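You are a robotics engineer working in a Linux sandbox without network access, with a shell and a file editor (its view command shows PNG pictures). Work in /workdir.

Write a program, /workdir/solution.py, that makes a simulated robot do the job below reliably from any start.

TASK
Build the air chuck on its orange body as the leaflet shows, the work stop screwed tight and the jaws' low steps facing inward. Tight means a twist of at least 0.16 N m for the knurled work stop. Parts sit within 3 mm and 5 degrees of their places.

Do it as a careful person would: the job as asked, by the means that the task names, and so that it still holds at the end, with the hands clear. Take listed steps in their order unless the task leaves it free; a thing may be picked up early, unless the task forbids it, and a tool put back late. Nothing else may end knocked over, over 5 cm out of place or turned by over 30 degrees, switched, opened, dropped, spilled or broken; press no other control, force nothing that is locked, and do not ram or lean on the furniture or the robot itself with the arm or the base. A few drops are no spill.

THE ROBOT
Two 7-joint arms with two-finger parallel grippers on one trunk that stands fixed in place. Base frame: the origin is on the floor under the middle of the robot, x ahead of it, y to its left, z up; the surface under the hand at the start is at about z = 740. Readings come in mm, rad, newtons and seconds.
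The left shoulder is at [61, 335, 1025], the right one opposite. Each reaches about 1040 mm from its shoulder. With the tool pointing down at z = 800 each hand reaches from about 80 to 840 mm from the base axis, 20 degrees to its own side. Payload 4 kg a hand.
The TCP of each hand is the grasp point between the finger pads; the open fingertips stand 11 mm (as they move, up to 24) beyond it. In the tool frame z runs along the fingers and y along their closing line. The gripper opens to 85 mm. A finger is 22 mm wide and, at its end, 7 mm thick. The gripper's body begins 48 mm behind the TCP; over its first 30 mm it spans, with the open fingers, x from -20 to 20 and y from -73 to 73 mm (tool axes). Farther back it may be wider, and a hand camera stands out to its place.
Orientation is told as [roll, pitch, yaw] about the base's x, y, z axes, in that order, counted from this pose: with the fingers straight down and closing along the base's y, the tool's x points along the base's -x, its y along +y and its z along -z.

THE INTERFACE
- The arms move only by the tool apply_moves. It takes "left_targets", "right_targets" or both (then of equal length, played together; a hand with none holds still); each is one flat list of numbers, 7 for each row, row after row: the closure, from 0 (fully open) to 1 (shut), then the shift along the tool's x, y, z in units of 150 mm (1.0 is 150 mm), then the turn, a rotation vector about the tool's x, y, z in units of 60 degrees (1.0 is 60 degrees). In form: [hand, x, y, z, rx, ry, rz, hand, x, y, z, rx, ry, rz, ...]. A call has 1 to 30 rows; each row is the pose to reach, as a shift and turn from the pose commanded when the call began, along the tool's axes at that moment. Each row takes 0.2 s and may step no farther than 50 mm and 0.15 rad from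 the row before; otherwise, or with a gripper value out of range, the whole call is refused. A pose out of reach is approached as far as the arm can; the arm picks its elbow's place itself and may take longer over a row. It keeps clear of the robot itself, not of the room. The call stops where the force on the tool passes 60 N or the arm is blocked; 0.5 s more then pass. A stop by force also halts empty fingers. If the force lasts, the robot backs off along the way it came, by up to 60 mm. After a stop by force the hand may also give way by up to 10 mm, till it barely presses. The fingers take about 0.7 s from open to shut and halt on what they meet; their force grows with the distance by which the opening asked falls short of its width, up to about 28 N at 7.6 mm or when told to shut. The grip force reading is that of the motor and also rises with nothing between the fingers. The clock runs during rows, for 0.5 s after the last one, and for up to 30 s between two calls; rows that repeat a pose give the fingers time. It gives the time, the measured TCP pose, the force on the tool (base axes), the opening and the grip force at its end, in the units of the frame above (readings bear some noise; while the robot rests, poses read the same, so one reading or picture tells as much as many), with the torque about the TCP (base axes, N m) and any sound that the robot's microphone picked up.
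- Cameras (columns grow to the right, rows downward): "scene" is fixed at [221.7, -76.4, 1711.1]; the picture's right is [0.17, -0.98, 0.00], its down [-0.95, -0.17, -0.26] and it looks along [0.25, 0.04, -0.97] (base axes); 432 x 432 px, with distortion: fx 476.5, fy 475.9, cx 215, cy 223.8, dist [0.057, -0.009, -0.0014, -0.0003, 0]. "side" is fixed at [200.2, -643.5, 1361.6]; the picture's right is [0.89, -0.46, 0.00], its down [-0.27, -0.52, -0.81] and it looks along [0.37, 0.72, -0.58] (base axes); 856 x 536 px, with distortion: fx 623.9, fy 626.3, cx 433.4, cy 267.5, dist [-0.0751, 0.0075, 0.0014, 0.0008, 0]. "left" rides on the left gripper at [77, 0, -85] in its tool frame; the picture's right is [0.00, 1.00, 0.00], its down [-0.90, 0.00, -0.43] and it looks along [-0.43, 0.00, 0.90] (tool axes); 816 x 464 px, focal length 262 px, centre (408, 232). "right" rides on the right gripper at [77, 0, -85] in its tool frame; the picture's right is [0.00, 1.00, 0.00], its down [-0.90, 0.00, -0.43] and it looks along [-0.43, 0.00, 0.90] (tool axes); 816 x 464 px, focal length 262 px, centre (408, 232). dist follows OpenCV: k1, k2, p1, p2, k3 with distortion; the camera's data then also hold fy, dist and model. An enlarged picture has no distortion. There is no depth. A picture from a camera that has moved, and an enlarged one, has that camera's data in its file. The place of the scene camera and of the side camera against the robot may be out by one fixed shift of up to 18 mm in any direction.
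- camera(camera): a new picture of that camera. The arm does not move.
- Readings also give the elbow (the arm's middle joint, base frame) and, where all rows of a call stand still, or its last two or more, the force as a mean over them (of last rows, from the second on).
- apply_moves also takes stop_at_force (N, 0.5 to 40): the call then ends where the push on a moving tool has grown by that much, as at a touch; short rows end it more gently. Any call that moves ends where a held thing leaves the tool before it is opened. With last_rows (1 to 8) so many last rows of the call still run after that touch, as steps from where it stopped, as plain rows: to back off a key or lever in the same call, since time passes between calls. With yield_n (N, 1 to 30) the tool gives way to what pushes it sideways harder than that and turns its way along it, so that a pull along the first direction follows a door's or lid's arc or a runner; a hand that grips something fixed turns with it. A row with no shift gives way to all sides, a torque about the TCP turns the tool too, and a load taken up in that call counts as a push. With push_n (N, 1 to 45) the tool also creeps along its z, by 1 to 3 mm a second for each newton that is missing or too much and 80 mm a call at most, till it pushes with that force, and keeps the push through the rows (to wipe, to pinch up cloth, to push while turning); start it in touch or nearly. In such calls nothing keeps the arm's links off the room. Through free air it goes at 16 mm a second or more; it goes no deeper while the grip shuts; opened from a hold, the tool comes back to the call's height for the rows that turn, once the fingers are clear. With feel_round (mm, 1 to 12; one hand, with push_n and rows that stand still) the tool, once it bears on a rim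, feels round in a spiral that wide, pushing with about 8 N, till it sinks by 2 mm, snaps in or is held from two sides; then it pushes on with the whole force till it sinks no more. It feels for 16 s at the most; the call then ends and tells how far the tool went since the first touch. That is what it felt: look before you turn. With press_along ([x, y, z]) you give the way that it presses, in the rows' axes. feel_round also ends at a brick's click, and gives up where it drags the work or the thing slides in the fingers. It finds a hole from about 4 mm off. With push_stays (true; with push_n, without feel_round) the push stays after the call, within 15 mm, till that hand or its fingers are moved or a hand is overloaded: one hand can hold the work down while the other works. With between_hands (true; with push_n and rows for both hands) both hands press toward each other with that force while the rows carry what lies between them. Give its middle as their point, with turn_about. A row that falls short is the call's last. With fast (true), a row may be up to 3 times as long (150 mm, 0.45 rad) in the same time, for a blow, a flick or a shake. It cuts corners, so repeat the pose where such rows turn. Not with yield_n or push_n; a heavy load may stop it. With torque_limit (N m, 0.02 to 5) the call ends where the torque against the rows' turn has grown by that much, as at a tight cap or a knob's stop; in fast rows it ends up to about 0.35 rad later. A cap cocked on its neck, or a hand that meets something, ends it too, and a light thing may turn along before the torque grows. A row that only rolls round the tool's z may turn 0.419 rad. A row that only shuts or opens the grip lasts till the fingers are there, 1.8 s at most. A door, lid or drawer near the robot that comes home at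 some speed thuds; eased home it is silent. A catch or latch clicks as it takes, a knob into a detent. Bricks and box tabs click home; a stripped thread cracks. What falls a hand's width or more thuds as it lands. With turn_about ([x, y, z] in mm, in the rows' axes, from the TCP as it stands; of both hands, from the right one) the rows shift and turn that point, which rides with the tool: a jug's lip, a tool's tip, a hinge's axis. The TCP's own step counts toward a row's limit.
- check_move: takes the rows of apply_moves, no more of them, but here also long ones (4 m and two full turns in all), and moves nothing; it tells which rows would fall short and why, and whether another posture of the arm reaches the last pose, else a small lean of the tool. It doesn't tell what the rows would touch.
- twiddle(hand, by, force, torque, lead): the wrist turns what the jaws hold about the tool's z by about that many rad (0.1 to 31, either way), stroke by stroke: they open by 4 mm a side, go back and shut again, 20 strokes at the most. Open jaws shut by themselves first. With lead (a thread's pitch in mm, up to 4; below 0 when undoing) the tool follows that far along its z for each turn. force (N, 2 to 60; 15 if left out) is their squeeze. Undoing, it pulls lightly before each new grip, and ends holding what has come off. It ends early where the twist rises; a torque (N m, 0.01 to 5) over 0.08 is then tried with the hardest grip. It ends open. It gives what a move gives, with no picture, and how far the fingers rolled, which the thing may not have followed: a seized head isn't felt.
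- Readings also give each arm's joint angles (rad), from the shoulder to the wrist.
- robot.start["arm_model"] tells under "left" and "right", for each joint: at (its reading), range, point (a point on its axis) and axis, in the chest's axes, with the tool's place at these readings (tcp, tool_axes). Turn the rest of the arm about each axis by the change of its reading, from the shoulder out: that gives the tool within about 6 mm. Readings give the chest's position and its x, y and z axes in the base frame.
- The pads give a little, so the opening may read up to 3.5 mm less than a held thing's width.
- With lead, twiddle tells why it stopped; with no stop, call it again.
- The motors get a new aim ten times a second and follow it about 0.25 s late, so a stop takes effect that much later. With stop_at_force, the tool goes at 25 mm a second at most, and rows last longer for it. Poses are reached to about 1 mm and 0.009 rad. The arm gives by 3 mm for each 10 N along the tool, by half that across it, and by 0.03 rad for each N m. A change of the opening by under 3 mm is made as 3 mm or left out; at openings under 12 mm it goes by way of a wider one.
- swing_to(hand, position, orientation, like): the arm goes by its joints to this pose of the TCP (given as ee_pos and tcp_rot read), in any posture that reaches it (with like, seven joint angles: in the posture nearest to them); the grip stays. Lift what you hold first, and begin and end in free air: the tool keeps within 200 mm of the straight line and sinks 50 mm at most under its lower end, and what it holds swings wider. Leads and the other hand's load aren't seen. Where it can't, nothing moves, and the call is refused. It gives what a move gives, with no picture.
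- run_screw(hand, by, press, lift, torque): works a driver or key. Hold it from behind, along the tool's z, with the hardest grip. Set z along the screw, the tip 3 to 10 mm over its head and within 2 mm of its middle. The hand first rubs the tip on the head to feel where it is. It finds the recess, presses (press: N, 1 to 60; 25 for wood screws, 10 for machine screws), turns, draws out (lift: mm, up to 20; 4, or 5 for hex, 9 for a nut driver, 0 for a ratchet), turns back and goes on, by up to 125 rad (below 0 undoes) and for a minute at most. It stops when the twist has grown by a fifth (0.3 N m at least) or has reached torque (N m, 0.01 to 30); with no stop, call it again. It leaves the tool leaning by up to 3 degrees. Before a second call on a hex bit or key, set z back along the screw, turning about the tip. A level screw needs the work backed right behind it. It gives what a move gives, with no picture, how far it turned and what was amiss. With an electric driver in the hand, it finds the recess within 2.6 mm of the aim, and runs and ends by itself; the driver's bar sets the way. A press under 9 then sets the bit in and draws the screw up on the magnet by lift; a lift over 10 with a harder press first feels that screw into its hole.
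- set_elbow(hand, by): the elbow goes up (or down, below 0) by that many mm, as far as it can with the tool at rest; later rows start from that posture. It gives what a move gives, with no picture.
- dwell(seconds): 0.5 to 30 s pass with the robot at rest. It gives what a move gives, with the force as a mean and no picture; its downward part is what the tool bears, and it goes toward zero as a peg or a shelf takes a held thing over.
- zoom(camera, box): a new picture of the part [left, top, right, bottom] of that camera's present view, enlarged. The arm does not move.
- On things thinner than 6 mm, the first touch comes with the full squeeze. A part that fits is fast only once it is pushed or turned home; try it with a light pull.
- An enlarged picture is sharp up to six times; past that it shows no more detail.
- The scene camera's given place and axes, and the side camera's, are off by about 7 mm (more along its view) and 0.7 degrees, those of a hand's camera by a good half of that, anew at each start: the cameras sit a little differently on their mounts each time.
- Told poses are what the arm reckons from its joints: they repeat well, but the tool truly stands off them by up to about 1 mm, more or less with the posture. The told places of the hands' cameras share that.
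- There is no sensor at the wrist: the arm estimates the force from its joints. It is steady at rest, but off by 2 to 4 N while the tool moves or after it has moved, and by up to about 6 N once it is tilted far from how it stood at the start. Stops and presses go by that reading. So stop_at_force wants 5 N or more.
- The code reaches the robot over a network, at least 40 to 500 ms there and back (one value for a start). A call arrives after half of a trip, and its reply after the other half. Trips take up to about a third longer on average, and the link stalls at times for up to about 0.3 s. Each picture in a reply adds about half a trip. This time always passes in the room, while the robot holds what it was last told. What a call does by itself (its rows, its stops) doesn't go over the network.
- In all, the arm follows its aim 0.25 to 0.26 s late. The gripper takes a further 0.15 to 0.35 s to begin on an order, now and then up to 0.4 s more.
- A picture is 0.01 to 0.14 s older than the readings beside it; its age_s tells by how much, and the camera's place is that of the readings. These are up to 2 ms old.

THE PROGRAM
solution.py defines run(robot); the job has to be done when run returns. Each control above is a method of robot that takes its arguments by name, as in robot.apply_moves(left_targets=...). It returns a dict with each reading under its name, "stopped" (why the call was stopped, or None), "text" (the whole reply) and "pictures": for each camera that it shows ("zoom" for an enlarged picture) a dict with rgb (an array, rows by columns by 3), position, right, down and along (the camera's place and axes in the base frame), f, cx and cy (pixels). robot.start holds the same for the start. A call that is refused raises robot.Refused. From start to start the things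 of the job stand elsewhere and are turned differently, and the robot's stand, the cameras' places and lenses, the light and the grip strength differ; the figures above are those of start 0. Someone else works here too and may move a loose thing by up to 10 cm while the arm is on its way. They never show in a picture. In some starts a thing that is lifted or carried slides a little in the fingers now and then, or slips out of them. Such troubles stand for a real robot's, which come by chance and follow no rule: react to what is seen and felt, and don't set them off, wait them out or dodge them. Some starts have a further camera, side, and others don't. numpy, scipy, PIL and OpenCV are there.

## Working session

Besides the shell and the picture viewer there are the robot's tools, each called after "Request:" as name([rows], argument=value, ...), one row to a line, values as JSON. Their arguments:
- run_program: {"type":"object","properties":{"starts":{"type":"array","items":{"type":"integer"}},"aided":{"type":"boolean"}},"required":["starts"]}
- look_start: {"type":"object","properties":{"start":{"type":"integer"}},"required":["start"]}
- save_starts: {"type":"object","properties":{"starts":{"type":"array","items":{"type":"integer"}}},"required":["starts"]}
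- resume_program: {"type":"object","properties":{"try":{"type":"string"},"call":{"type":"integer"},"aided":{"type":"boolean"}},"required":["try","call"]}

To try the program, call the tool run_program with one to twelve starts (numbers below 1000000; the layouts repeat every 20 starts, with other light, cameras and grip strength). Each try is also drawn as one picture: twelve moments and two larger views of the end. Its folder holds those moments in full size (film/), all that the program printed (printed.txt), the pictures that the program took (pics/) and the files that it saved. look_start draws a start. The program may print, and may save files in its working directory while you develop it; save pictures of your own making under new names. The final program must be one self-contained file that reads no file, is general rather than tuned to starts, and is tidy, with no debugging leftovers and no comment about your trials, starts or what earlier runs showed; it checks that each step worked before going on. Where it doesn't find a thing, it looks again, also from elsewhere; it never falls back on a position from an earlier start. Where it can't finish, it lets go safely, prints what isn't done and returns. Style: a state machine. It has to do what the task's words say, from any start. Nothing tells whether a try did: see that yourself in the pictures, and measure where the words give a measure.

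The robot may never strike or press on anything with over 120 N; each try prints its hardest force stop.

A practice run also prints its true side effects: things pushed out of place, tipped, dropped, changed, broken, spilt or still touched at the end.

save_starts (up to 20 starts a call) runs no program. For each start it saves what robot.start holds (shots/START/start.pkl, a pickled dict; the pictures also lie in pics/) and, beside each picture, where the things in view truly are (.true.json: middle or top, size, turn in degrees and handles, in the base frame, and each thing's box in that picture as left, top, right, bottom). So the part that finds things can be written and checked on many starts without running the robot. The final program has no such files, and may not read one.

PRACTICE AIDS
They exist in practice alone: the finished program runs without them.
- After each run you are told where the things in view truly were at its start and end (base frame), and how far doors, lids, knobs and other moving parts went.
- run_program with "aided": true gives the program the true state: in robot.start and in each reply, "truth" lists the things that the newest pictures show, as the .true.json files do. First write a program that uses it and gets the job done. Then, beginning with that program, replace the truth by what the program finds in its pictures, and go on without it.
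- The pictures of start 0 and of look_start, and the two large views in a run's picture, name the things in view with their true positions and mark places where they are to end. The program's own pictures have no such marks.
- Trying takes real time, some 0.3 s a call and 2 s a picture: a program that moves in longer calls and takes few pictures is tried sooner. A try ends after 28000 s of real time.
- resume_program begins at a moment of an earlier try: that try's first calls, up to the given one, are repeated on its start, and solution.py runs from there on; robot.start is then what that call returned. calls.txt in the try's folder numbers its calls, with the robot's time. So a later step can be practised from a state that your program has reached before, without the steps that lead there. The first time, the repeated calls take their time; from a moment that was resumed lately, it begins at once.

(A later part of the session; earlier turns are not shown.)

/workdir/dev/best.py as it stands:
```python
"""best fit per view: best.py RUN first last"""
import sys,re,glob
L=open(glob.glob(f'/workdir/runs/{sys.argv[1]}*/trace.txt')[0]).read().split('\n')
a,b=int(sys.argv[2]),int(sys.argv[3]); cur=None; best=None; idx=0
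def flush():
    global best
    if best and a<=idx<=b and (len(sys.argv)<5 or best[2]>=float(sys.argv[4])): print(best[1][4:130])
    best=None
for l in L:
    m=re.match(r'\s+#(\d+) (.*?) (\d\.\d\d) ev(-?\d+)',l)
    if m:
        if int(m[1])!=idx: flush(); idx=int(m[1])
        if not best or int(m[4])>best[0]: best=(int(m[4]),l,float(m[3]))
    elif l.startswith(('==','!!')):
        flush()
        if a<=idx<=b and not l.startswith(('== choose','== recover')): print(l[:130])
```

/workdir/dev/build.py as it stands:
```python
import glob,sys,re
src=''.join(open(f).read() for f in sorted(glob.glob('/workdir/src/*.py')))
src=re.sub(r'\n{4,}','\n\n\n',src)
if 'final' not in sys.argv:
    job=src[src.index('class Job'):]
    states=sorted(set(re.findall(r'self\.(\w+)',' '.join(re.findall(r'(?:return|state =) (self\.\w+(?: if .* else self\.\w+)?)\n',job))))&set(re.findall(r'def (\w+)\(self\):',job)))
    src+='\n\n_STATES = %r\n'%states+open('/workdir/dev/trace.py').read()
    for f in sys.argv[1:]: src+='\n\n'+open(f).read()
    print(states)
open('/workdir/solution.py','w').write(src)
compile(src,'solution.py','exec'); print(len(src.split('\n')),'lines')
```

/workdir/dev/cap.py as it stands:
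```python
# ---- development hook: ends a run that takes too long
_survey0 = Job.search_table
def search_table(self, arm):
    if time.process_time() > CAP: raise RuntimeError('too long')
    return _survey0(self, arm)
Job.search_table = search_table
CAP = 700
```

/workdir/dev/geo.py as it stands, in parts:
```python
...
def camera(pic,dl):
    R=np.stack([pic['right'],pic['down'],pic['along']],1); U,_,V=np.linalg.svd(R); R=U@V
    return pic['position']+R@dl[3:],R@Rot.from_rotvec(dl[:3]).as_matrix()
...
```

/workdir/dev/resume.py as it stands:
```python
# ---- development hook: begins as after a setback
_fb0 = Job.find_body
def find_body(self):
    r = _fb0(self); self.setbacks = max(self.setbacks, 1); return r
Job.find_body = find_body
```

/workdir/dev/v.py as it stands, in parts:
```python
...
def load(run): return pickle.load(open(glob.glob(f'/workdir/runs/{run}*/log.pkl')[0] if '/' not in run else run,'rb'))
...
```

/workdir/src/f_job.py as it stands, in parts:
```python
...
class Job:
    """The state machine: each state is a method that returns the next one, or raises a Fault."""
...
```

```bash
cd /workdir && sed -n 378,432p runs/019_start19/trace.txt | cut -c1-200; grep -n "carry" -A14 runs/019_start7/trace.txt | head -40 | cut -c1-220
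```

```text
   l t414.2 [634.5  30.8 848.8] yaw0.000 lean [ 5. -4.] w 40.3 0.1 F [1.8, -1.1, -0.9] q567 [0.49 1.3  2.42] 
== check  cpu 103
      #66 cover 0.79 ev862 [634.71  30.55 798.11] yaw 120.1 tilt 0.4
== choose  cpu 103
== pick ('left', 'work stop', 0, 'cost 5.2 margin 6.0 w 32 slants 0 0') cpu 103
   l t416.1 [634.5  30.9 852. ] yaw0.000 lean [ 5. -4.] w 44.3 0.2 F [1.5, -1.2, -0.3] q567 [0.48 1.31 2.42] 
   l t421.0 [531.5 189.4 827.4] yaw2.325 lean [-4. -1.] w 44.3 0.0 F [1.6, -2.6, -0.7] q567 [0.02 0.81 0.52] 
   l t423.4 [494.4 244.6 819.9] yaw3.140 lean [-4. -2.] w 44.3 0.0 F [2.2, -3.2, -0.1] q567 [-0.17  0.7  -0.03] 
   l t424.5 [494.8 244.6 818.4] yaw3.140 lean [-4. -2.] w 44.3 0.0 F [2.7, -2.4, 0.4] q567 [-0.17  0.7  -0.03] 
      #67 work stop 0.89 ev268 [497.02 245.81 747.12] yaw 0.2 tilt 0.1 d [ 2.15  1.34 -0.28] [-0.01  0.05  0.23]
      #67 work stop 0.89 ev270 [497.02 245.81 747.12] yaw 0.2 tilt 0.1
      #67 work stop 0.90 ev272 [497.01 245.82 747.11] yaw -19.8 tilt 0.2
   l t427.7 [497.  246.  818.3] yaw3.140 lean [ 5. -0.] w 44.3 0.0 F [1.8, -2.1, -0.6] q567 [-0.16  0.71 -0.04] 
   l t430.8 [496.7 245.3 767.2] yaw3.140 lean [ 5. -0.] w 44.3 0.1 F [2.7, -1.3, 1.0] q567 [-0.19  0.58 -0.02] 
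   l t432.2 [496.8 245.3 767.3] yaw3.140 lean [ 5. -0.] w 0.0 32.5 F [2.8, -1.1, 0.9] q567 [-0.19  0.58 -0.02] 
!! Setback in pick: the fingers do not hold the work stop
== recover  cpu 105
   l t433.6 [496.7 245.3 767.3] yaw3.140 lean [ 5. -0.] w 38.0 0.0 F [2.9, -1.3, 1.0] q567 [-0.19  0.58 -0.02] 
   l t434.9 [496.8 245.6 782.5] yaw3.140 lean [ 5. -0.] w 38.0 0.0 F [1.0, -1.4, -1.5] q567 [-0.18  0.61 -0.03] 
   l t436.3 [497.2 245.6 815.5] yaw3.140 lean [2. 5.] w 38.0 0.1 F [1.4, -0.6, -0.5] q567 [-0.16  0.71 -0.04] 
   l t441.2 [ 497.2  246.3 1017.2] yaw0.778 lean [-1.  1.] w 38.0 0.1 F [2.5, -1.9, -0.3] q567 [0.16 1.28 2.03] 
   l t443.0 [ 497.3  245.9 1050.7] yaw0.297 lean [-6.  6.] w 38.0 0.1 F [0.5, -0.5, -0.4] q567 [0.19 1.39 2.48] 
== survey  cpu 105
      #69 piston 0.36 ev17 [450.03 195.97 758.79] yaw -0.4 tilt 0.1
      #69 master jaw 0.28 ev-39 [449.   204.52 759.22] yaw 7.9 tilt 0.0
      #69 work stop 0.83 ev228 [449.99 196.04 749.83] yaw 0.0 tilt 0.1
      #69 top jaw 0.26 ev-56 [455.5  200.43 760.91] yaw 160.0 tilt 0.0
      #69 work stop 0.84 ev231 [450.04 196.03 750.09] yaw -0.0 tilt 0.8
      #69 work stop 0.85 ev233 [450.04 196.05 750.26] yaw 40.1 tilt 0.9
      #69 work stop 0.86 ev237 [450.04 196.04 750.27] yaw 40.1 tilt 0.9
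      #69 work stop 0.79 ev200 [450.46 195.95 751.68] yaw 157.6 tilt 6.9
      #69 work stop 0.85 ev234 [450.12 196.08 750.41] yaw 178.0 tilt 1.9
      #69 work stop 0.85 ev235 [450.05 196.05 750.18] yaw 137.8 tilt 0.9
      #69 work stop 0.77 ev193 [450.41 195.29 749.88] yaw -56.8 tilt 8.2
      #69 work stop 0.86 ev235 [450.01 195.98 750.39] yaw -76.9 tilt 1.5
      #69 work stop 0.85 ev233 [450.03 196.05 750.35] yaw -76.8 tilt 0.8
== choose  cpu 119
== pick ('left', 'work stop', 0, 'cost 5.2 margin 6.0 w 32 slants 2 0') cpu 119
   l t462.7 [473.2 220.9 937.6] yaw2.681 lean [-3.  4.] w 44.1 0.1 F [1.3, -1.3, 0.8] q567 [0.01 1.02 0.19] 
   l t467.4 [449.9 196.9 824.8] yaw4.941 lean [ 4. -0.] w 44.1 0.0 F [1.9, -0.7, 0.8] q567 [-0.4   0.71 -1.74] 
   l t468.6 [450.  196.6 818.7] yaw4.941 lean [ 2. -1.] w 44.1 0.0 F [1.3, -2.0, 1.1] q567 [-0.41  0.69 -1.73] 
      #70 work stop 0.69 ev172 [449.17 195.08 746.82] yaw -74.3 tilt 1.1 d [-0.86 -0.86 -3.58] [0.33 0.22 2.56]
      #70 work stop 0.69 ev175 [449.18 195.08 746.81] yaw -74.5 tilt 1.1
      #70 work stop 0.86 ev253 [449.09 195.23 747.06] yaw 105.5 tilt 0.0
      #70 work stop 0.86 ev255 [449.09 195.23 747.05] yaw 105.5 tilt 0.0
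   l t473.3 [449.3 195.4 818.8] yaw4.941 lean [ 2. -1.] w 44.1 0.1 F [1.0, -0.6, 1.1] q567 [-0.41  0.69 -1.74] 
   l t476.4 [448.9 195.4 766.6] yaw4.941 lean [ 4. -0.] w 44.1 0.1 F [1.5, -1.0, 1.3] q567 [-0.49  0.55 -1.67] 
   l t477.8 [448.6 195.6 766.9] yaw4.939 lean [-2. -3.] w 31.9 39.4 F [1.6, -2.1, -0.1] q567 [-0.5   0.55 -1.66] 
== carry  cpu 123
   l t479.4 [449.5 195.7 819.9] yaw4.939 lean [-2. -3.] w 31.9 39.5 F [1.4, -1.3, -2.1] q567 [-0.42  0.69 -1.73] 
   l t481.9 [635.2  31.1 859.9] yaw4.712 lean [0. 5.] w 31.9 40.0 F [0.7, -1.1, -0.1] q567 [-0.38  1.32 -1.86] 
== aim  cpu 123
      #71 work stop 0.87 ev253 [635.14  31.84 839.7 ] yaw -89.9 tilt 0.9
      hold True shift [ 0.74 -0.03  0.03] turn [ 0.51  0.3  -0.01]
      #72 orange body 0.37 ev9 [634.89  29.71 778.4 ] yaw 119.9 tilt 0.1 d [ 0.06 -0.27  0.06] [-0. -0. -0.]
73:== carry  cpu 19
74-   l t86.6 [469.6 310.4 836.9] yaw1.047 lean [-3. -4.] w 19.6 29.4 F [0.5, -0.2, -1.2] q567 [0.3  0.71 1.77] 
75-   l t88.9 [509.6 137.5 872.6] yaw0.726 lean [ 1. -1.] w 0.0 22.3 F [0.7, 0.6, 1.0] q567 [0.35 0.96 1.72] ['stopped in row 6 (left hand): the held thing left the tool; the commanded pose is now the measured one']
76:!! Setback in carry: the left arm stopped short: stopped in row 6 (left hand): the held thing left the tool; the commanded pose is now the measured one
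77-== recover  cpu 19
78-   l t90.4 [509.6 137.5 872.7] yaw0.728 lean [-0. -3.] w 26.0 0.0 F [-0.6, 0.2, 0.6] q567 [0.35 0.96 1.72] 
79-   l t91.9 [509.7 137.8 887.6] yaw0.726 lean [-0. -6.] w 26.0 0.0 F [1.0, 0.1, 0.1] q567 [0.34 1.   1.73] 
80-   l t93.7 [509.8 137.7 914.5] yaw0.728 lean [-0. -3.] w 26.0 0.0 F [0.3, 1.0, -0.2] q567 [0.31 1.07 1.75] 
81-   l t96.2 [ 509.7  137.9 1050.3] yaw0.093 lean [-0.  0.] w 26.0 0.1 F [0.8, 1.0, 0.9] q567 [0.33 1.47 2.38] 
82-== survey  cpu 19
83-      #20 cover 0.82 ev1320 [501.97 186.37 751.18] yaw 76.9 tilt 0.3
84-      #20 cover 0.83 ev1340 [501.95 186.38 751.05] yaw 76.9 tilt 0.6
85-      #20 cover 0.83 ev1337 [501.95 186.39 751.04] yaw 76.9 tilt 0.6
86-      #20 cover 0.83 ev1337 [501.95 186.38 751.06] yaw 76.9 tilt 0.6
87-      #20 cover 0.82 ev1333 [501.95 186.38 751.05] yaw 76.9 tilt 0.6
88-      #20 cover 0.83 ev1334 [501.95 186.39 751.06] yaw 76.9 tilt 0.6
89-      #20 cover 0.83 ev1340 [501.95 186.39 751.04] yaw 76.9 tilt 0.6
90-      #20 cover 0.83 ev1340 [501.95 186.39 751.06] yaw 76.9 tilt 0.6
```

```bash
cd /workdir && python3 dev/build.py dev/resume.py dev/cap.py | tail -1
```

```text
1705 lines
```

Request:
resume_program(try="019_start7", call=44, aided=true)

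```text
start 7: the program crashed; ended at 96 s after 0 calls; force stops 0; side effects: none; picture: runs/020_start7/film.png
truly, at the start (base frame, mm): chuck piston middle [470.0, 311.0, 759.0], turned -66.0 degrees; chuck cover middle [502.0, 187.0, 752.0], turned 107.0 degrees; master jaw middle [450.0, -282.0, 759.0], turned 155.0 degrees; stepped top jaw middle [548.0, -94.0, 760.0], turned 117.0 degrees; master jaw middle [474.0, -113.0, 759.0], turned 174.0 degrees; stepped top jaw middle [537.0, -269.0, 760.0], turned 62.0 degrees; master jaw middle [391.0, -148.0, 759.0], turned -48.0 degrees; stepped top jaw middle [389.0, 99.0, 760.0], turned 168.0 degrees; knurled work stop middle [375.0, 313.0, 747.0], turned -37.0 degrees; soft jaw pack middle [415.0, 472.0, 750.0], turned -4.0 degrees; air chuck leaflet middle [788.0, -57.0, 873.0], turned -88.0 degrees; brown sample mailer right inner wall middle [400.0, 571.0, 741.0], turned to 0.0 degrees (shut 90.0, open 0.0)
truly, at the end (base frame, mm): chuck piston middle [449.0, 384.0, 753.0], turned -47.0 degrees; chuck cover middle [502.0, 187.0, 752.0], turned 107.0 degrees; master jaw middle [450.0, -282.0, 759.0], turned 155.0 degrees; stepped top jaw middle [548.0, -94.0, 760.0], turned 117.0 degrees; master jaw middle [474.0, -113.0, 759.0], turned 174.0 degrees; stepped top jaw middle [537.0, -269.0, 760.0], turned 62.0 degrees; master jaw middle [391.0, -148.0, 759.0], turned -48.0 degrees; stepped top jaw middle [389.0, 99.0, 760.0], turned 168.0 degrees; knurled work stop middle [375.0, 313.0, 747.0], turned -37.0 degrees; orange plug middle [395.0, -507.0, 748.0], turned 0.0 degrees; green plug middle [443.0, -507.0, 748.0], turned 0.0 degrees; blue plug middle [491.0, -507.0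, 748.0], turned 0.0 degrees; air chuck leaflet middle [788.0, -57.0, 873.0], turned -88.0 degrees
truly, parts that move: brown sample mailer right inner wall turns from 90 (shut) to 0 (open) degrees: 0 at the start, 0 to 0 on the way, 0 at the end; brown sample mailer right wall top turns from 90 (shut) to 0 (open) degrees: 0 at the start, 0 to 0 on the way, 0 at the end; brown sample mailer right outer wall turns from 90 (shut) to 0 (open) degrees: -0 at the start, -0 to -0 on the way, -0 at the end; brown sample mailer right front ear turns from 90 (shut) to 0 (open) degrees: -0 at the start, -0 to -0 on the way, -0 at the end; brown sample mailer right back ear turns from 90 (shut) to 0 (open) degrees: 0 at the start, 0 to 0 on the way, 0 at the end
Traceback (most recent call last):
  File "solution.py", line 1686, in run
    try: _run(robot)
         ~~~~^^^^^^^
  File "solution.py", line 1616, in run
    Job(robot).run()
    ~~~^^^^^^^
  File "solution.py", line 1632, in g
    r = f(self, *a, **k); after(self, r, *a, **k); return r
  File "solution.py", line 1177, in __init__
    self.arms = [Arm(robot, "left"), Arm(robot, "right")]
                 ~~~^^^^^^^^^^^^^^^
  File "solution.py", line 704, in __init__
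    self.lens = start["pictures"][name]
                ~~~~~~~~~~~~~~~~~^^^^^^
KeyError: 'left'
```

```bash
cd /workdir && ls dev; sed -n 1,200p dev/build.py; sed -n 1616,1705p solution.py
```

```text
ba.py
ba2.py
base.py
best.py
build.py
cap.py
dims.py
drop.py
flip.py
geo.py
giveup.py
lib.py
mont.py
resume.py
s.py
seats.py
show.py
t1.py
t10.py
t11.py
t12.py
t13.py
t14.py
t15.py
t16.py
t17.py
t18.py
t2.py
t20.py
t21.py
t22.py
t23.py
t24.py
t25.py
t3.py
t4.py
t5.py
t6.py
t7.py
t8.py
t9.py
trace.py
v.py
import glob,sys,re
src=''.join(open(f).read() for f in sorted(glob.glob('/workdir/src/*.py')))
src=re.sub(r'\n{4,}','\n\n\n',src)
if 'final' not in sys.argv:
    job=src[src.index('class Job'):]
    states=sorted(set(re.findall(r'self\.(\w+)',' '.join(re.findall(r'(?:return|state =) (self\.\w+(?: if .* else self\.\w+)?)\n',job))))&set(re.findall(r'def (\w+)\(self\):',job)))
    src+='\n\n_STATES = %r\n'%states+open('/workdir/dev/trace.py').read()
    for f in sys.argv[1:]: src+='\n\n'+open(f).read()
    print(states)
open('/workdir/solution.py','w').write(src)
compile(src,'solution.py','exec'); print(len(src.split('\n')),'lines')
    Job(robot).run()


_STATES = ['aim', 'calibrate', 'carry', 'check', 'choose', 'find_body', 'finish', 'give_up', 'insert', 'inspect', 'level', 'pick', 'recover', 'release', 'screw', 'set_down', 'survey', 'unscrew']
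# ---- development tracing (not part of the final program)
import pickle, time, builtins
np.set_printoptions(precision=2, suppress=True, linewidth=200)
_LOG = []
_STATE = ['']
_TRACE = []
def _tr(*a): _TRACE.append(' '.join(map(str, a)))
def print(*a):
    _tr('!!', *a); builtins.print(*a)
def _wrap(cls, name, after):
    f = getattr(cls, name)
    def g(self, *a, **k):
        r = f(self, *a, **k); after(self, r, *a, **k); return r
    g.__name__ = name
    setattr(cls, name, g)
_SKIP = ('left_', 'right_', 'chest', 'clock', 'left joints allow', 'right joints allow')
def _read(s, r, reply):
    h = s.name
    _tr('   %s t%.1f' % (h[0], reply['clock']), s.position, 'yaw%.3f' % s.yaw, 'lean', (1000 * lean_of(s.tool @ DOWN)[:2]).round(), 'w', s.opening, reply[h + '_grip_force'], 'F', reply[h + '_ft_force'], 'q567', np.array(reply[h + '_joint angles'][4:]),
          [l for l in reply['text'].split('\n') if l and not l.startswith(_SKIP)] or '')
_wrap(Arm, 'read', _read)
_wrap(Arm, 'can_pass', lambda s, r, *t: _tr('      can_pass', s.name, r, 'slants %.2f %.2f' % (slant_of(t[1]), slant_of(t[4])), t[4][:3, 3]))
def _view(s, v, picture, known=()):
    v.tag = len(_LOG)
    _LOG.append(dict(pic={k: x for k, x in picture.items() if k != 'rgb'}, png=cv2.imencode('.png', picture['rgb'])[1], camera=v.camera, arm=s.name, tool=s.tool.copy(), opening=s.opening, state=_STATE[0], fits=[], screens=[(f.shape.name, f.pose) for f in v.screens], table=_JOB[0].bench.table if _JOB else 740))
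_wrap(Arm, 'view', _view)
_JOB = []
_wrap(Job, '__init__', lambda s, r, robot: _JOB.append(s))
_DEPTH = [0]
def _fitlog(name):
    f = getattr(View, name)
    def g(self, *a, **k):
        _DEPTH[0] += 1
        try: res = f(self, *a, **k)
        finally: _DEPTH[0] -= 1
        if not _DEPTH[0] and hasattr(self, 'tag'):
            r = res[0] if name == 'search' else res
            nm = getattr(r.shape, 'name', 'pads'); start = a[1] if name == 'refine' else None
            _LOG[self.tag]['fits'].append((nm, r.pose, r.score, start))
            fr = r.pose @ DOWN if nm == 'pads' else r.pose
            _tr('      #%d %s %.2f ev%.0f' % (self.tag, nm, r.score, self.evidence(r)), r.middle, 'yaw %.1f tilt %.1f' % (np.degrees(yaw_of(fr)), np.degrees(tilt_of(fr))),
                  *(('d', (r.pose - start)[:3, 3], np.degrees(turn_of(r.pose @ inverse(start)))) if start is not None else ()))
        return res
    setattr(View, name, g)
_fitlog('refine'); _fitlog('search'); _fitlog('confirm')
def _hold(f):
    def g(self):
        before = self.move.grip.copy(); r = f(self); d = inverse(self.move.grip) @ before
        _tr('      hold', r, 'shift', (inverse(self.move.grip) - inverse(before))[:3, 3], 'turn', np.degrees(turn_of(d)))
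        return r
    return g
Job.measure_hold = _hold(Job.measure_hold)
def _state(name):
    f = getattr(Job, name)
    def g(self, *a, **k):
        _STATE[0] = name
        m = self.move
        _tr('==', name, (m.arm.name, m.part.shape.name, m.seat, 'cost %.1f margin %.1f w %.0f slants %.0f %.0f' % (m.cost, m.margin, m.width, np.degrees(slant_of(m.grasp)), np.degrees(slant_of(m.goal @ m.grip)))) if m and name == 'pick' else '', 'cpu %.0f' % time.process_time())
        try: return f(self, *a, **k)
        finally:
            if self.move and name in ('insert', 'screw'): _tr('      gap %.2f' % self.move.gap(), 'miss', (inverse(self.move.goal) @ self.move.held.pose)[:2, 3])
    g.__name__ = name
    setattr(Job, name, g)
for _n in _STATES: _state(_n)
_run = run
def run(robot):
    try: _run(robot)
    finally:
        pickle.dump(_LOG, open('log.pkl', 'wb')); open('trace.txt', 'w').write('\n'.join(_TRACE) + '\n')


# ---- development hook: begins as after a setback
_fb0 = Job.find_body
def find_body(self):
    r = _fb0(self); self.setbacks = max(self.setbacks, 1); return r
Job.find_body = find_body


# ---- development hook: ends a run that takes too long
_survey0 = Job.search_table
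def search_table(self, arm):
    if time.process_time() > CAP: raise RuntimeError('too long')
    return _survey0(self, arm)
Job.search_table = search_table
CAP = 700
```

```bash
cd /workdir && python3 - <<'EOF'
import pickle
s=pickle.load(open('shots/7/start.pkl','rb'))
pts={n:[list(map(float,p)) for p in s['arm_model'][n]['point']] for n in ('left','right')}
open('dev/resume.py','w').write('''# ---- development hook: begins as after a setback
_fb0 = Job.find_body
def find_body(self):
    r = _fb0(self); self.setbacks = max(self.setbacks, 1); return r
Job.find_body = find_body
_run1 = run
def run(robot):
    start = dict(robot.apply_moves(left_targets=[0.0] * 7, right_targets=[0.0] * 7))
    start['pictures'] = {n: robot.camera(camera=n)['pictures'][n] for n in ('left', 'right')}
    start['arm_model'] = {n: dict(point=p) for n, p in %r.items()}
    class Proxy:
        def __getattr__(self, name): return getattr(robot, name)
    proxy = Proxy(); proxy.start = start
    _run1(proxy)
''' % pts)
EOF
python3 dev/build.py dev/resume.py dev/cap.py | tail -1
```

```text
1714 lines
```

Request:
resume_program(try="019_start7", call=44, aided=true)

```text
start 7: the program ran to its end; ended at 1036 s after 282 calls; force stops 0; side effects: none; picture: runs/021_start7/film.png
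truly, at the start (base frame, mm): chuck piston middle [470.0, 311.0, 759.0], turned -66.0 degrees; chuck cover middle [502.0, 187.0, 752.0], turned 107.0 degrees; master jaw middle [450.0, -282.0, 759.0], turned 155.0 degrees; stepped top jaw middle [548.0, -94.0, 760.0], turned 117.0 degrees; master jaw middle [474.0, -113.0, 759.0], turned 174.0 degrees; stepped top jaw middle [537.0, -269.0, 760.0], turned 62.0 degrees; master jaw middle [391.0, -148.0, 759.0], turned -48.0 degrees; stepped top jaw middle [389.0, 99.0, 760.0], turned 168.0 degrees; knurled work stop middle [375.0, 313.0, 747.0], turned -37.0 degrees; soft jaw pack middle [415.0, 472.0, 750.0], turned -4.0 degrees; air chuck leaflet middle [788.0, -57.0, 873.0], turned -88.0 degrees; brown sample mailer right inner wall middle [400.0, 571.0, 741.0], turned to 0.0 degrees (shut 90.0, open 0.0)
truly, at the end (base frame, mm): chuck piston middle [535.0, 30.0, 788.0], turned -36.0 degrees; chuck cover middle [535.0, 30.0, 798.0], turned 150.0 degrees; master jaw middle [516.0, -3.0, 789.0], turned -120.0 degrees; stepped top jaw middle [515.0, 65.0, 820.0], turned 120.0 degrees; master jaw middle [573.0, 30.0, 789.0], turned 180.0 degrees; stepped top jaw middle [576.0, 30.0, 820.0], turned 0.0 degrees; master jaw middle [516.0, 63.0, 789.0], turned -60.0 degrees; stepped top jaw middle [515.0, -5.0, 820.0], turned -120.0 degrees; knurled work stop middle [535.0, 30.0, 817.0], turned 169.0 degrees; soft jaw pack middle [415.0, 472.0, 750.0], turned -4.0 degrees; orange plug middle [395.0, -507.0, 748.0], turned 0.0 degrees; green plug middle [443.0, -507.0, 748.0], turned 0.0 degrees; blue plug middle [491.0, -507.0, 748.0], turned 0.0 degrees; brown sample mailer right inner wall middle [400.0, 571.0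, 741.0], turned to 0.0 degrees (shut 90.0, open 0.0); brown sample mailer right wall top middle [400.0, 604.0, 741.0], turned to 0.0 degrees (shut 90.0, open 0.0); brown sample mailer right outer wall middle [400.0, 638.0, 741.0], turned to -0.0 degrees (shut 90.0, open 0.0)
truly, parts that move: brown sample mailer right inner wall turns from 90 (shut) to 0 (open) degrees: 0 at the start, 0 to 0 on the way, 0 at the end; brown sample mailer right wall top turns from 90 (shut) to 0 (open) degrees: 0 at the start, 0 to 0 on the way, 0 at the end; brown sample mailer right outer wall turns from 90 (shut) to 0 (open) degrees: -0 at the start, -0 to -0 on the way, -0 at the end; brown sample mailer right front ear turns from 90 (shut) to 0 (open) degrees: -0 at the start, -0 to -0 on the way, -0 at the end; brown sample mailer right back ear turns from 90 (shut) to 0 (open) degrees: 0 at the start, 0 to 0 on the way, 0 at the end
Setback in carry: the left arm stopped short: stopped in row 10 (left hand): the held thing left the tool; the commanded pose is now the measured one
Setback in carry: the right arm stopped short: stopped in row 7 (right hand): the held thing left the tool; the commanded pose is now the measured one
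The chuck is built: all parts are in their places and the work stop is tight.
```

```bash
cd /workdir; python3 dev/s.py 021_start7; python3 dev/best.py 021_start7 0 40 | head -50
```

```text
021_start7 OK cpu 233 gaps -0.6..0.1 miss 0.5 ['pick#30 master jaw 0.35']
    pick left piston None cost 5.1 margin 6.0 w 31 slants 29 15
  !! Setback in carry: the left arm stopped short: stopped in row 10 (left hand): the held thing left the tool; the commanded pose is now the measured o [left piston None]
    pick left piston None cost 3.9 margin 6.0 w 20 slants 45 45
    left piston None hold True shift [0.11 0.18 1.7 ] turn [-0.13 1.23 -0.51]
    pick left work stop 0 cost 5.2 margin 6.0 w 32 slants 4 0
    tw ['fingers rolled: 13.963', 'strokes: 5']
    tw ['fingers rolled: 15.708', 'strokes: 6']
    tw ['fingers rolled: 4.102', 'strokes: 4', 'stopped: the twist at the wrist rose to the torque asked for']
  !! Setback in carry: the right arm stopped short: stopped in row 7 (right hand): the held thing left the tool; the commanded pose is now the measured  [right top jaw 0]
== calibrate  cpu 1
  #0 pads 0.99 ev365 [ 504.96  133.08 1059.68] yaw 5.3 tilt 0.4
  #1 pads 0.91 ev320 [ 402.28 -403.93 1037.39] yaw 148.8 tilt 0.4
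== find_body  cpu 1
  #3 orange body 0.81 ev1580 [535.17  28.41 779.87] yaw 0.1 tilt 0.1
== survey  cpu 2
  #5 top jaw 0.88 ev372 [548.7  -95.98 761.82] yaw 117.0 tilt 0.2
  #6 master jaw 0.93 ev457 [ 474.5  -115.19  759.71] yaw 174.2 tilt 0.3
  #7 top jaw 0.74 ev296 [389.19  96.75 760.29] yaw 168.2 tilt 0.4
  #8 cover 0.83 ev1353 [502.45 184.89 751.17] yaw 77.0 tilt 0.3
  #9 top jaw 0.63 ev227 [718.29 133.06 744.31] yaw 178.6 tilt 90.4
  #10 master jaw 0.91 ev417 [ 391.7  -150.57  759.79] yaw 132.3 tilt 0.2
  #11 master jaw 0.95 ev468 [ 450.59 -284.02  760.55] yaw 154.5 tilt 0.2
  #12 work stop 0.82 ev237 [374.85 310.34 745.46] yaw 1.7 tilt 1.8
  #13 top jaw 0.88 ev437 [ 537.57 -271.17  761.89] yaw 61.6 tilt 0.3
  #14 piston 0.89 ev368 [449.78 381.4  752.14] yaw 147.3 tilt 102.8
== level  cpu 125
  #15 orange body 0.96 ev1816 [534.47  28.93 778.29] yaw 0.1 tilt 0.3
  #16 orange body 0.95 ev1785 [534.24  30.   778.22] yaw 0.1 tilt 0.1
== level  cpu 126
  #17 orange body 0.95 ev1807 [534.42  29.95 778.79] yaw -0.0 tilt 0.4
  #18 orange body 0.94 ev1727 [536.52  29.94 779.27] yaw -0.0 tilt 0.6
== pick ('left', 'piston', None, 'cost 5.1 margin 6.0 w 31 slants 29 15') cpu 134
  #19 piston 0.91 ev404 [448.66 383.39 752.39] yaw 147.4 tilt 102.9 d [-1.13  1.9   0.4 ] [ 0.   -0.02  0.03]
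== carry  cpu 136
!! Setback in carry: the left arm stopped short: stopped in row 10 (left hand): the held thing left the tool; the commanded pose i
== survey  cpu 136
  #21 piston 0.51 ev112 [710.62 163.06 754.84] yaw 76.5 tilt 99.0
  #22 piston 0.83 ev344 [462.73 289.06 754.64] yaw -134.2 tilt 90.2
  #23 work stop 0.78 ev205 [375.27 311.96 748.54] yaw 20.1 tilt 0.9
== pick ('left', 'piston', None, 'cost 3.9 margin 6.0 w 20 slants 45 45') cpu 173
  #24 piston 0.96 ev498 [461.75 289.36 754.88] yaw -114.2 tilt 90.2
== carry  cpu 175
== set_down  cpu 175
  #25 piston 0.77 ev218 [389.83 188.97 782.  ] yaw -89.7 tilt 1.3
== pick ('left', 'piston', 0, 'cost 5.0 margin 6.0 w 20 slants 0 0') cpu 175
  #26 piston 0.92 ev459 [389.54 189.97 758.09] yaw -110.0 tilt 0.2
== carry  cpu 178
== aim  cpu 178
  #27 piston 0.95 ev364 [536.09  30.09 850.27] yaw -90.1 tilt 0.4
  #28 orange body 0.95 ev1332 [534.41  29.31 778.12] yaw 0.1 tilt 0.1 d [ 0.08 -0.14 -0.14] [ 0.02 -0.03 -0.03]
== insert  cpu 178
== release  cpu 178
== check  cpu 178
  #29 piston 0.85 ev249 [534.85  29.68 788.46] yaw -90.1 tilt 0.0
== pick ('right', 'master jaw', 0, 'cost 5.4 margin 6.0 w 14 slants 0 0') cpu 178
  #30 master jaw 0.94 ev431 [ 474.03 -113.31  758.77] yaw 174.2 tilt 0.0
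== carry  cpu 180
== aim  cpu 180
  #31 master jaw 0.86 ev299 [572.67  30.27 820.69] yaw -179.9 tilt 0.3
```

View /workdir/runs/021_start7/film.png

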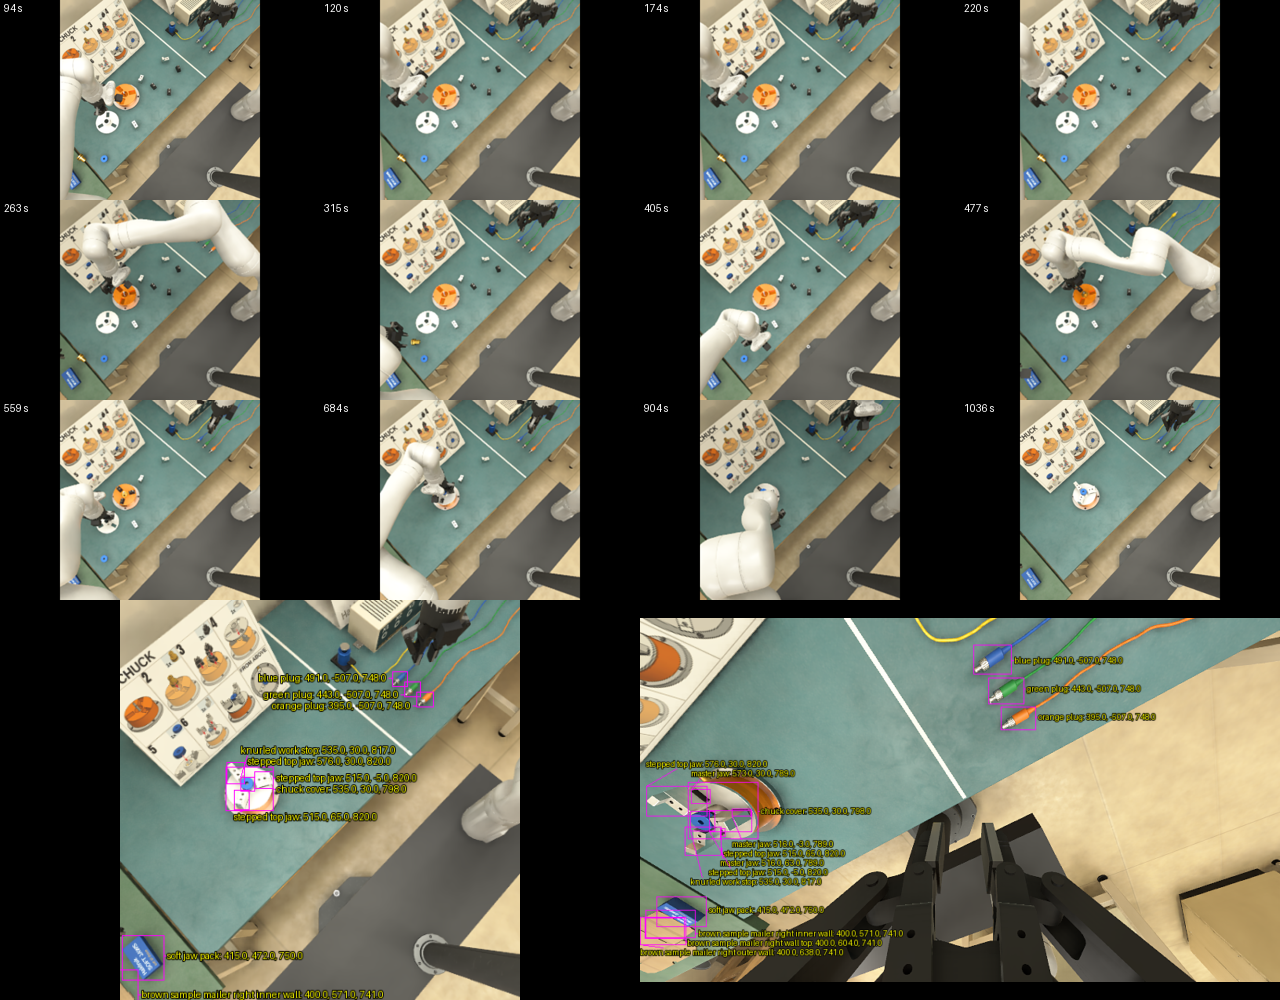

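```bash
cd /workdir && awk 'length>120{print FILENAME": "FNR}' src/*.py; python3 dev/build.py dev/cap.py | tail -1
```

```text
1698 lines
```

Request:
run_program(starts=[100,101,102,103,104,105,106,107,108,109,110,111])

```text
start 100: the program ran to its end; ended at 564 s after 236 calls; force stops 0; side effects: none; picture: runs/022_start100/film.png
truly, at the start (base frame, mm): chuck piston middle [417.0, -101.0, 759.0], turned -8.0 degrees; chuck cover middle [602.0, 246.0, 752.0], turned -31.0 degrees; master jaw middle [601.0, -169.0, 759.0], turned 72.0 degrees; stepped top jaw middle [522.0, -147.0, 760.0], turned -177.0 degrees; master jaw middle [396.0, -39.0, 759.0], turned 113.0 degrees; stepped top jaw middle [477.0, -245.0, 760.0], turned -156.0 degrees; master jaw middle [622.0, -58.0, 759.0], turned -107.0 degrees; stepped top jaw middle [525.0, -301.0, 760.0], turned -57.0 degrees; knurled work stop middle [379.0, 233.0, 747.0], turned -164.0 degrees; blue plug middle [491.0, -508.0, 748.0], turned 0.0 degrees; green plug middle [443.0, -508.0, 748.0], turned 0.0 degrees; orange plug middle [395.0, -508.0, 748.0], turned 0.0 degrees; soft jaw pack middle [415.0, 472.0, 750.0], turned -4.0 degrees; air chuck leaflet middle [808.0, 37.0, 873.0], turned -89.0 degrees
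truly, at the end (base frame, mm): chuck piston middle [535.0, 30.0, 788.0], turned -7.0 degrees; chuck cover middle [535.0, 30.0, 798.0], turned -90.0 degrees; master jaw middle [573.0, 30.0, 789.0], turned 180.0 degrees; stepped top jaw middle [515.0, -5.0, 820.0], turned -120.0 degrees; master jaw middle [516.0, 63.0, 789.0], turned 120.0 degrees; stepped top jaw middle [514.0, 65.0, 820.0], turned 120.0 degrees; master jaw middle [516.0, -3.0, 789.0], turned -120.0 degrees; stepped top jaw middle [577.0, 30.0, 820.0], turned 0.0 degrees; knurled work stop middle [535.0, 30.0, 817.0], turned 37.0 degrees; soft jaw pack middle [415.0, 472.0, 750.0], turned -4.0 degrees; orange plug middle [395.0, -508.0, 748.0], turned 0.0 degrees; green plug middle [443.0, -508.0, 748.0], turned 0.0 degrees; blue plug middle [491.0, -508.0, 748.0], turned 0.0 degrees; brown sample mailer right inner wall middle [400.0, 571.0, 741.0], turned to 0.0 degrees (shut 90.0, open 0.0); brown sample mailer right wall top middle [400.0, 604.0, 741.0], turned to 0.0 degrees (shut 90.0, open 0.0); brown sample mailer right outer wall middle [400.0, 638.0, 741.0], turned to -0.0 degrees (shut 90.0, open 0.0)
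truly, parts that move: brown sample mailer right inner wall turns from 90 (shut) to 0 (open) degrees: 0 at the start, 0 to 0 on the way, 0 at the end; brown sample mailer right wall top turns from 90 (shut) to 0 (open) degrees: 0 at the start, 0 to 0 on the way, 0 at the end; brown sample mailer right outer wall turns from 90 (shut) to 0 (open) degrees: -0 at the start, -0 to -0 on the way, -0 at the end; brown sample mailer right back ear turns from 90 (shut) to 0 (open) degrees: 0 at the start, 0 to 0 on the way, 0 at the end; brown sample mailer right front ear turns from 90 (shut) to 0 (open) degrees: -0 at the start, -0 to -0 on the way, -0 at the end; brown sample mailer right lid wing turns from 90 (shut) to 0 (open) degrees: 0 at the start, 0 to 0 on the way, 0 at the end
The chuck is built: all parts are in their places and the work stop is tight.

start 101: the program ran to its end; ended at 735 s after 287 calls; force stops 0; side effects: none; picture: runs/022_start101/film.png
truly, at the start (base frame, mm): chuck piston middle [412.0, 97.0, 759.0], turned 13.0 degrees; chuck cover middle [473.0, 228.0, 752.0], turned 17.0 degrees; master jaw middle [412.0, 11.0, 759.0], turned 65.0 degrees; stepped top jaw middle [357.0, 49.0, 760.0], turned -35.0 degrees; master jaw middle [534.0, -249.0, 759.0], turned 98.0 degrees; stepped top jaw middle [411.0, -96.0, 760.0], turned -131.0 degrees; master jaw middle [656.0, 127.0, 759.0], turned 38.0 degrees; stepped top jaw middle [487.0, -128.0, 760.0], turned 161.0 degrees; knurled work stop middle [362.0, 234.0, 747.0], turned 84.0 degrees; blue plug middle [491.0, -507.0, 748.0], turned 0.0 degrees; green plug middle [443.0, -507.0, 748.0], turned 0.0 degrees; orange plug middle [395.0, -507.0, 748.0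], turned 0.0 degrees; soft jaw pack middle [415.0, 472.0, 750.0], turned -4.0 degrees
truly, at the end (base frame, mm): chuck piston middle [535.0, 30.0, 788.0], turned 13.0 degrees; chuck cover middle [535.0, 30.0, 798.0], turned 30.0 degrees; master jaw middle [516.0, -3.0, 789.0], turned 60.0 degrees; stepped top jaw middle [576.0, 30.0, 820.0], turned 0.0 degrees; master jaw middle [516.0, 63.0, 789.0], turned 120.0 degrees; stepped top jaw middle [515.0, -6.0, 820.0], turned -120.0 degrees; master jaw middle [573.0, 30.0, 789.0], turned -180.0 degrees; stepped top jaw middle [515.0, 66.0, 820.0], turned 120.0 degrees; knurled work stop middle [535.0, 30.0, 817.0], turned -75.0 degrees; soft jaw pack middle [415.0, 472.0, 750.0], turned -4.0 degrees; orange plug middle [395.0, -507.0, 748.0], turned 0.0 degrees; green plug middle [443.0, -507.0, 748.0], turned 0.0 degrees; blue plug middle [491.0, -507.0, 748.0], turned 0.0 degrees; brown sample mailer right inner wall middle [400.0, 571.0, 741.0], turned to 0.0 degrees (shut 90.0, open 0.0); brown sample mailer right wall top middle [400.0, 604.0, 741.0], turned to 0.0 degrees (shut 90.0, open 0.0); brown sample mailer right outer wall middle [400.0, 638.0, 741.0], turned to -0.0 degrees (shut 90.0, open 0.0)
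truly, parts that move: brown sample mailer right inner wall turns from 90 (shut) to 0 (open) degrees: 0 at the start, 0 to 0 on the way, 0 at the end; brown sample mailer right wall top turns from 90 (shut) to 0 (open) degrees: 0 at the start, 0 to 0 on the way, 0 at the end; brown sample mailer right outer wall turns from 90 (shut) to 0 (open) degrees: -0 at the start, -0 to -0 on the way, -0 at the end; brown sample mailer right front ear turns from 90 (shut) to 0 (open) degrees: -0 at the start, -0 to -0 on the way, -0 at the end; brown sample mailer right back ear turns from 90 (shut) to 0 (open) degrees: 0 at the start, 0 to 0 on the way, 0 at the end; brown sample mailer right lid wing turns from 90 (shut) to 0 (open) degrees: 0 at the start, 0 to 0 on the way, 0 at the end
Setback in carry: the left arm stopped short: stopped in row 5 (left hand): the held thing left the tool; the commanded pose is now the measured one
Setback in pick: the left arm stopped short: stopped in row 10 (left hand): the force on the tool changed by as much as was asked; the commanded pose now lies on the row's line, as far along as the tool got
Setback in carry: the left arm stopped short: stopped in row 5 (left hand): the held thing left the tool; the commanded pose is now the measured one
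The chuck is built: all parts are in their places and the work stop is tight.

start 102: the program ran to its end; ended at 522 s after 223 calls; force stops 0; side effects: none; picture: runs/022_start102/film.png
truly, at the start (base frame, mm): chuck piston middle [435.0, 238.0, 759.0], turned -9.0 degrees; chuck cover middle [626.0, 219.0, 752.0], turned 154.0 degrees; master jaw middle [506.0, -120.0, 759.0], turned -96.0 degrees; stepped top jaw middle [545.0, -185.0, 760.0], turned 161.0 degrees; master jaw middle [492.0, -71.0, 759.0], turned 157.0 degrees; stepped top jaw middle [589.0, -346.0, 760.0], turned 8.0 degrees; master jaw middle [469.0, 30.0, 759.0], turned -53.0 degrees; stepped top jaw middle [700.0, -61.0, 760.0], turned -164.0 degrees; knurled work stop middle [431.0, 86.0, 747.0], turned 97.0 degrees; soft jaw pack middle [465.0, 422.0, 750.0], turned -4.0 degrees; air chuck leaflet middle [854.0, 7.0, 873.0], turned -95.0 degrees; brown sample mailer right inner wall middle [450.0, 521.0, 741.0], turned to 0.0 degrees (shut 90.0, open 0.0)
truly, at the end (base frame, mm): chuck piston middle [585.0, -20.0, 788.0], turned -39.0 degrees; chuck cover middle [585.0, -20.0, 798.0], turned 150.0 degrees; master jaw middle [566.0, -53.0, 789.0], turned -120.0 degrees; stepped top jaw middle [565.0, -56.0, 820.0], turned -120.0 degrees; master jaw middle [623.0, -20.0, 789.0], turned 180.0 degrees; stepped top jaw middle [627.0, -20.0, 820.0], turned 0.0 degrees; master jaw middle [566.0, 13.0, 789.0], turned -60.0 degrees; stepped top jaw middle [565.0, 16.0, 820.0], turned 120.0 degrees; knurled work stop middle [585.0, -20.0, 817.0], turned -34.0 degrees; soft jaw pack middle [465.0, 422.0, 750.0], turned -4.0 degrees; brown sample mailer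 right inner wall middle [450.0, 521.0, 741.0], turned to 0.0 degrees (shut 90.0, open 0.0); orange plug middle [445.0, -557.0, 748.0], turned 0.0 degrees; brown sample mailer right wall top middle [450.0, 554.0, 741.0], turned to 0.0 degrees (shut 90.0, open 0.0); green plug middle [493.0, -557.0, 748.0], turned 0.0 degrees; brown sample mailer right outer wall middle [450.0, 588.0, 741.0], turned to -0.0 degrees (shut 90.0, open 0.0); brown sample mailer right front ear middle [364.0, 597.0, 741.0], turned to -0.0 degrees (shut 90.0, open 0.0)
truly, parts that move: brown sample mailer right inner wall turns from 90 (shut) to 0 (open) degrees: 0 at the start, 0 to 0 on the way, 0 at the end; brown sample mailer right wall top turns from 90 (shut) to 0 (open) degrees: 0 at the start, 0 to 0 on the way, 0 at the end; brown sample mailer right outer wall turns from 90 (shut) to 0 (open) degrees: -0 at the start, -0 to -0 on the way, -0 at the end; brown sample mailer right front ear turns from 90 (shut) to 0 (open) degrees: -0 at the start, -0 to -0 on the way, -0 at the end; brown sample mailer right back ear turns from 90 (shut) to 0 (open) degrees: 0 at the start, 0 to 0 on the way, 0 at the end
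The chuck is built: all parts are in their places and the work stop is tight.

start 103: the program ran to its end; ended at 584 s after 236 calls; force stops 0; side effects: none; picture: runs/022_start103/film.png
truly, at the start (base frame, mm): chuck piston middle [594.0, 117.0, 759.0], turned -41.0 degrees; chuck cover middle [578.0, 261.0, 752.0], turned -179.0 degrees; master jaw middle [527.0, -219.0, 759.0], turned -157.0 degrees; stepped top jaw middle [583.0, -77.0, 760.0], turned 24.0 degrees; master jaw middle [434.0, -334.0, 759.0], turned -26.0 degrees; stepped top jaw middle [519.0, -123.0, 760.0], turned -53.0 degrees; master jaw middle [416.0, -116.0, 759.0], turned 98.0 degrees; stepped top jaw middle [397.0, -30.0, 760.0], turned 155.0 degrees; knurled work stop middle [432.0, 252.0, 747.0], turned -61.0 degrees; air chuck leaflet middle [760.0, 101.0, 873.0], turned -88.0 degrees; blue plug middle [491.0, -508.0, 748.0], turned 0.0 degrees; green plug middle [443.0, -508.0, 748.0], turned 0.0 degrees; orange plug middle [395.0, -508.0, 748.0], turned 0.0 degrees
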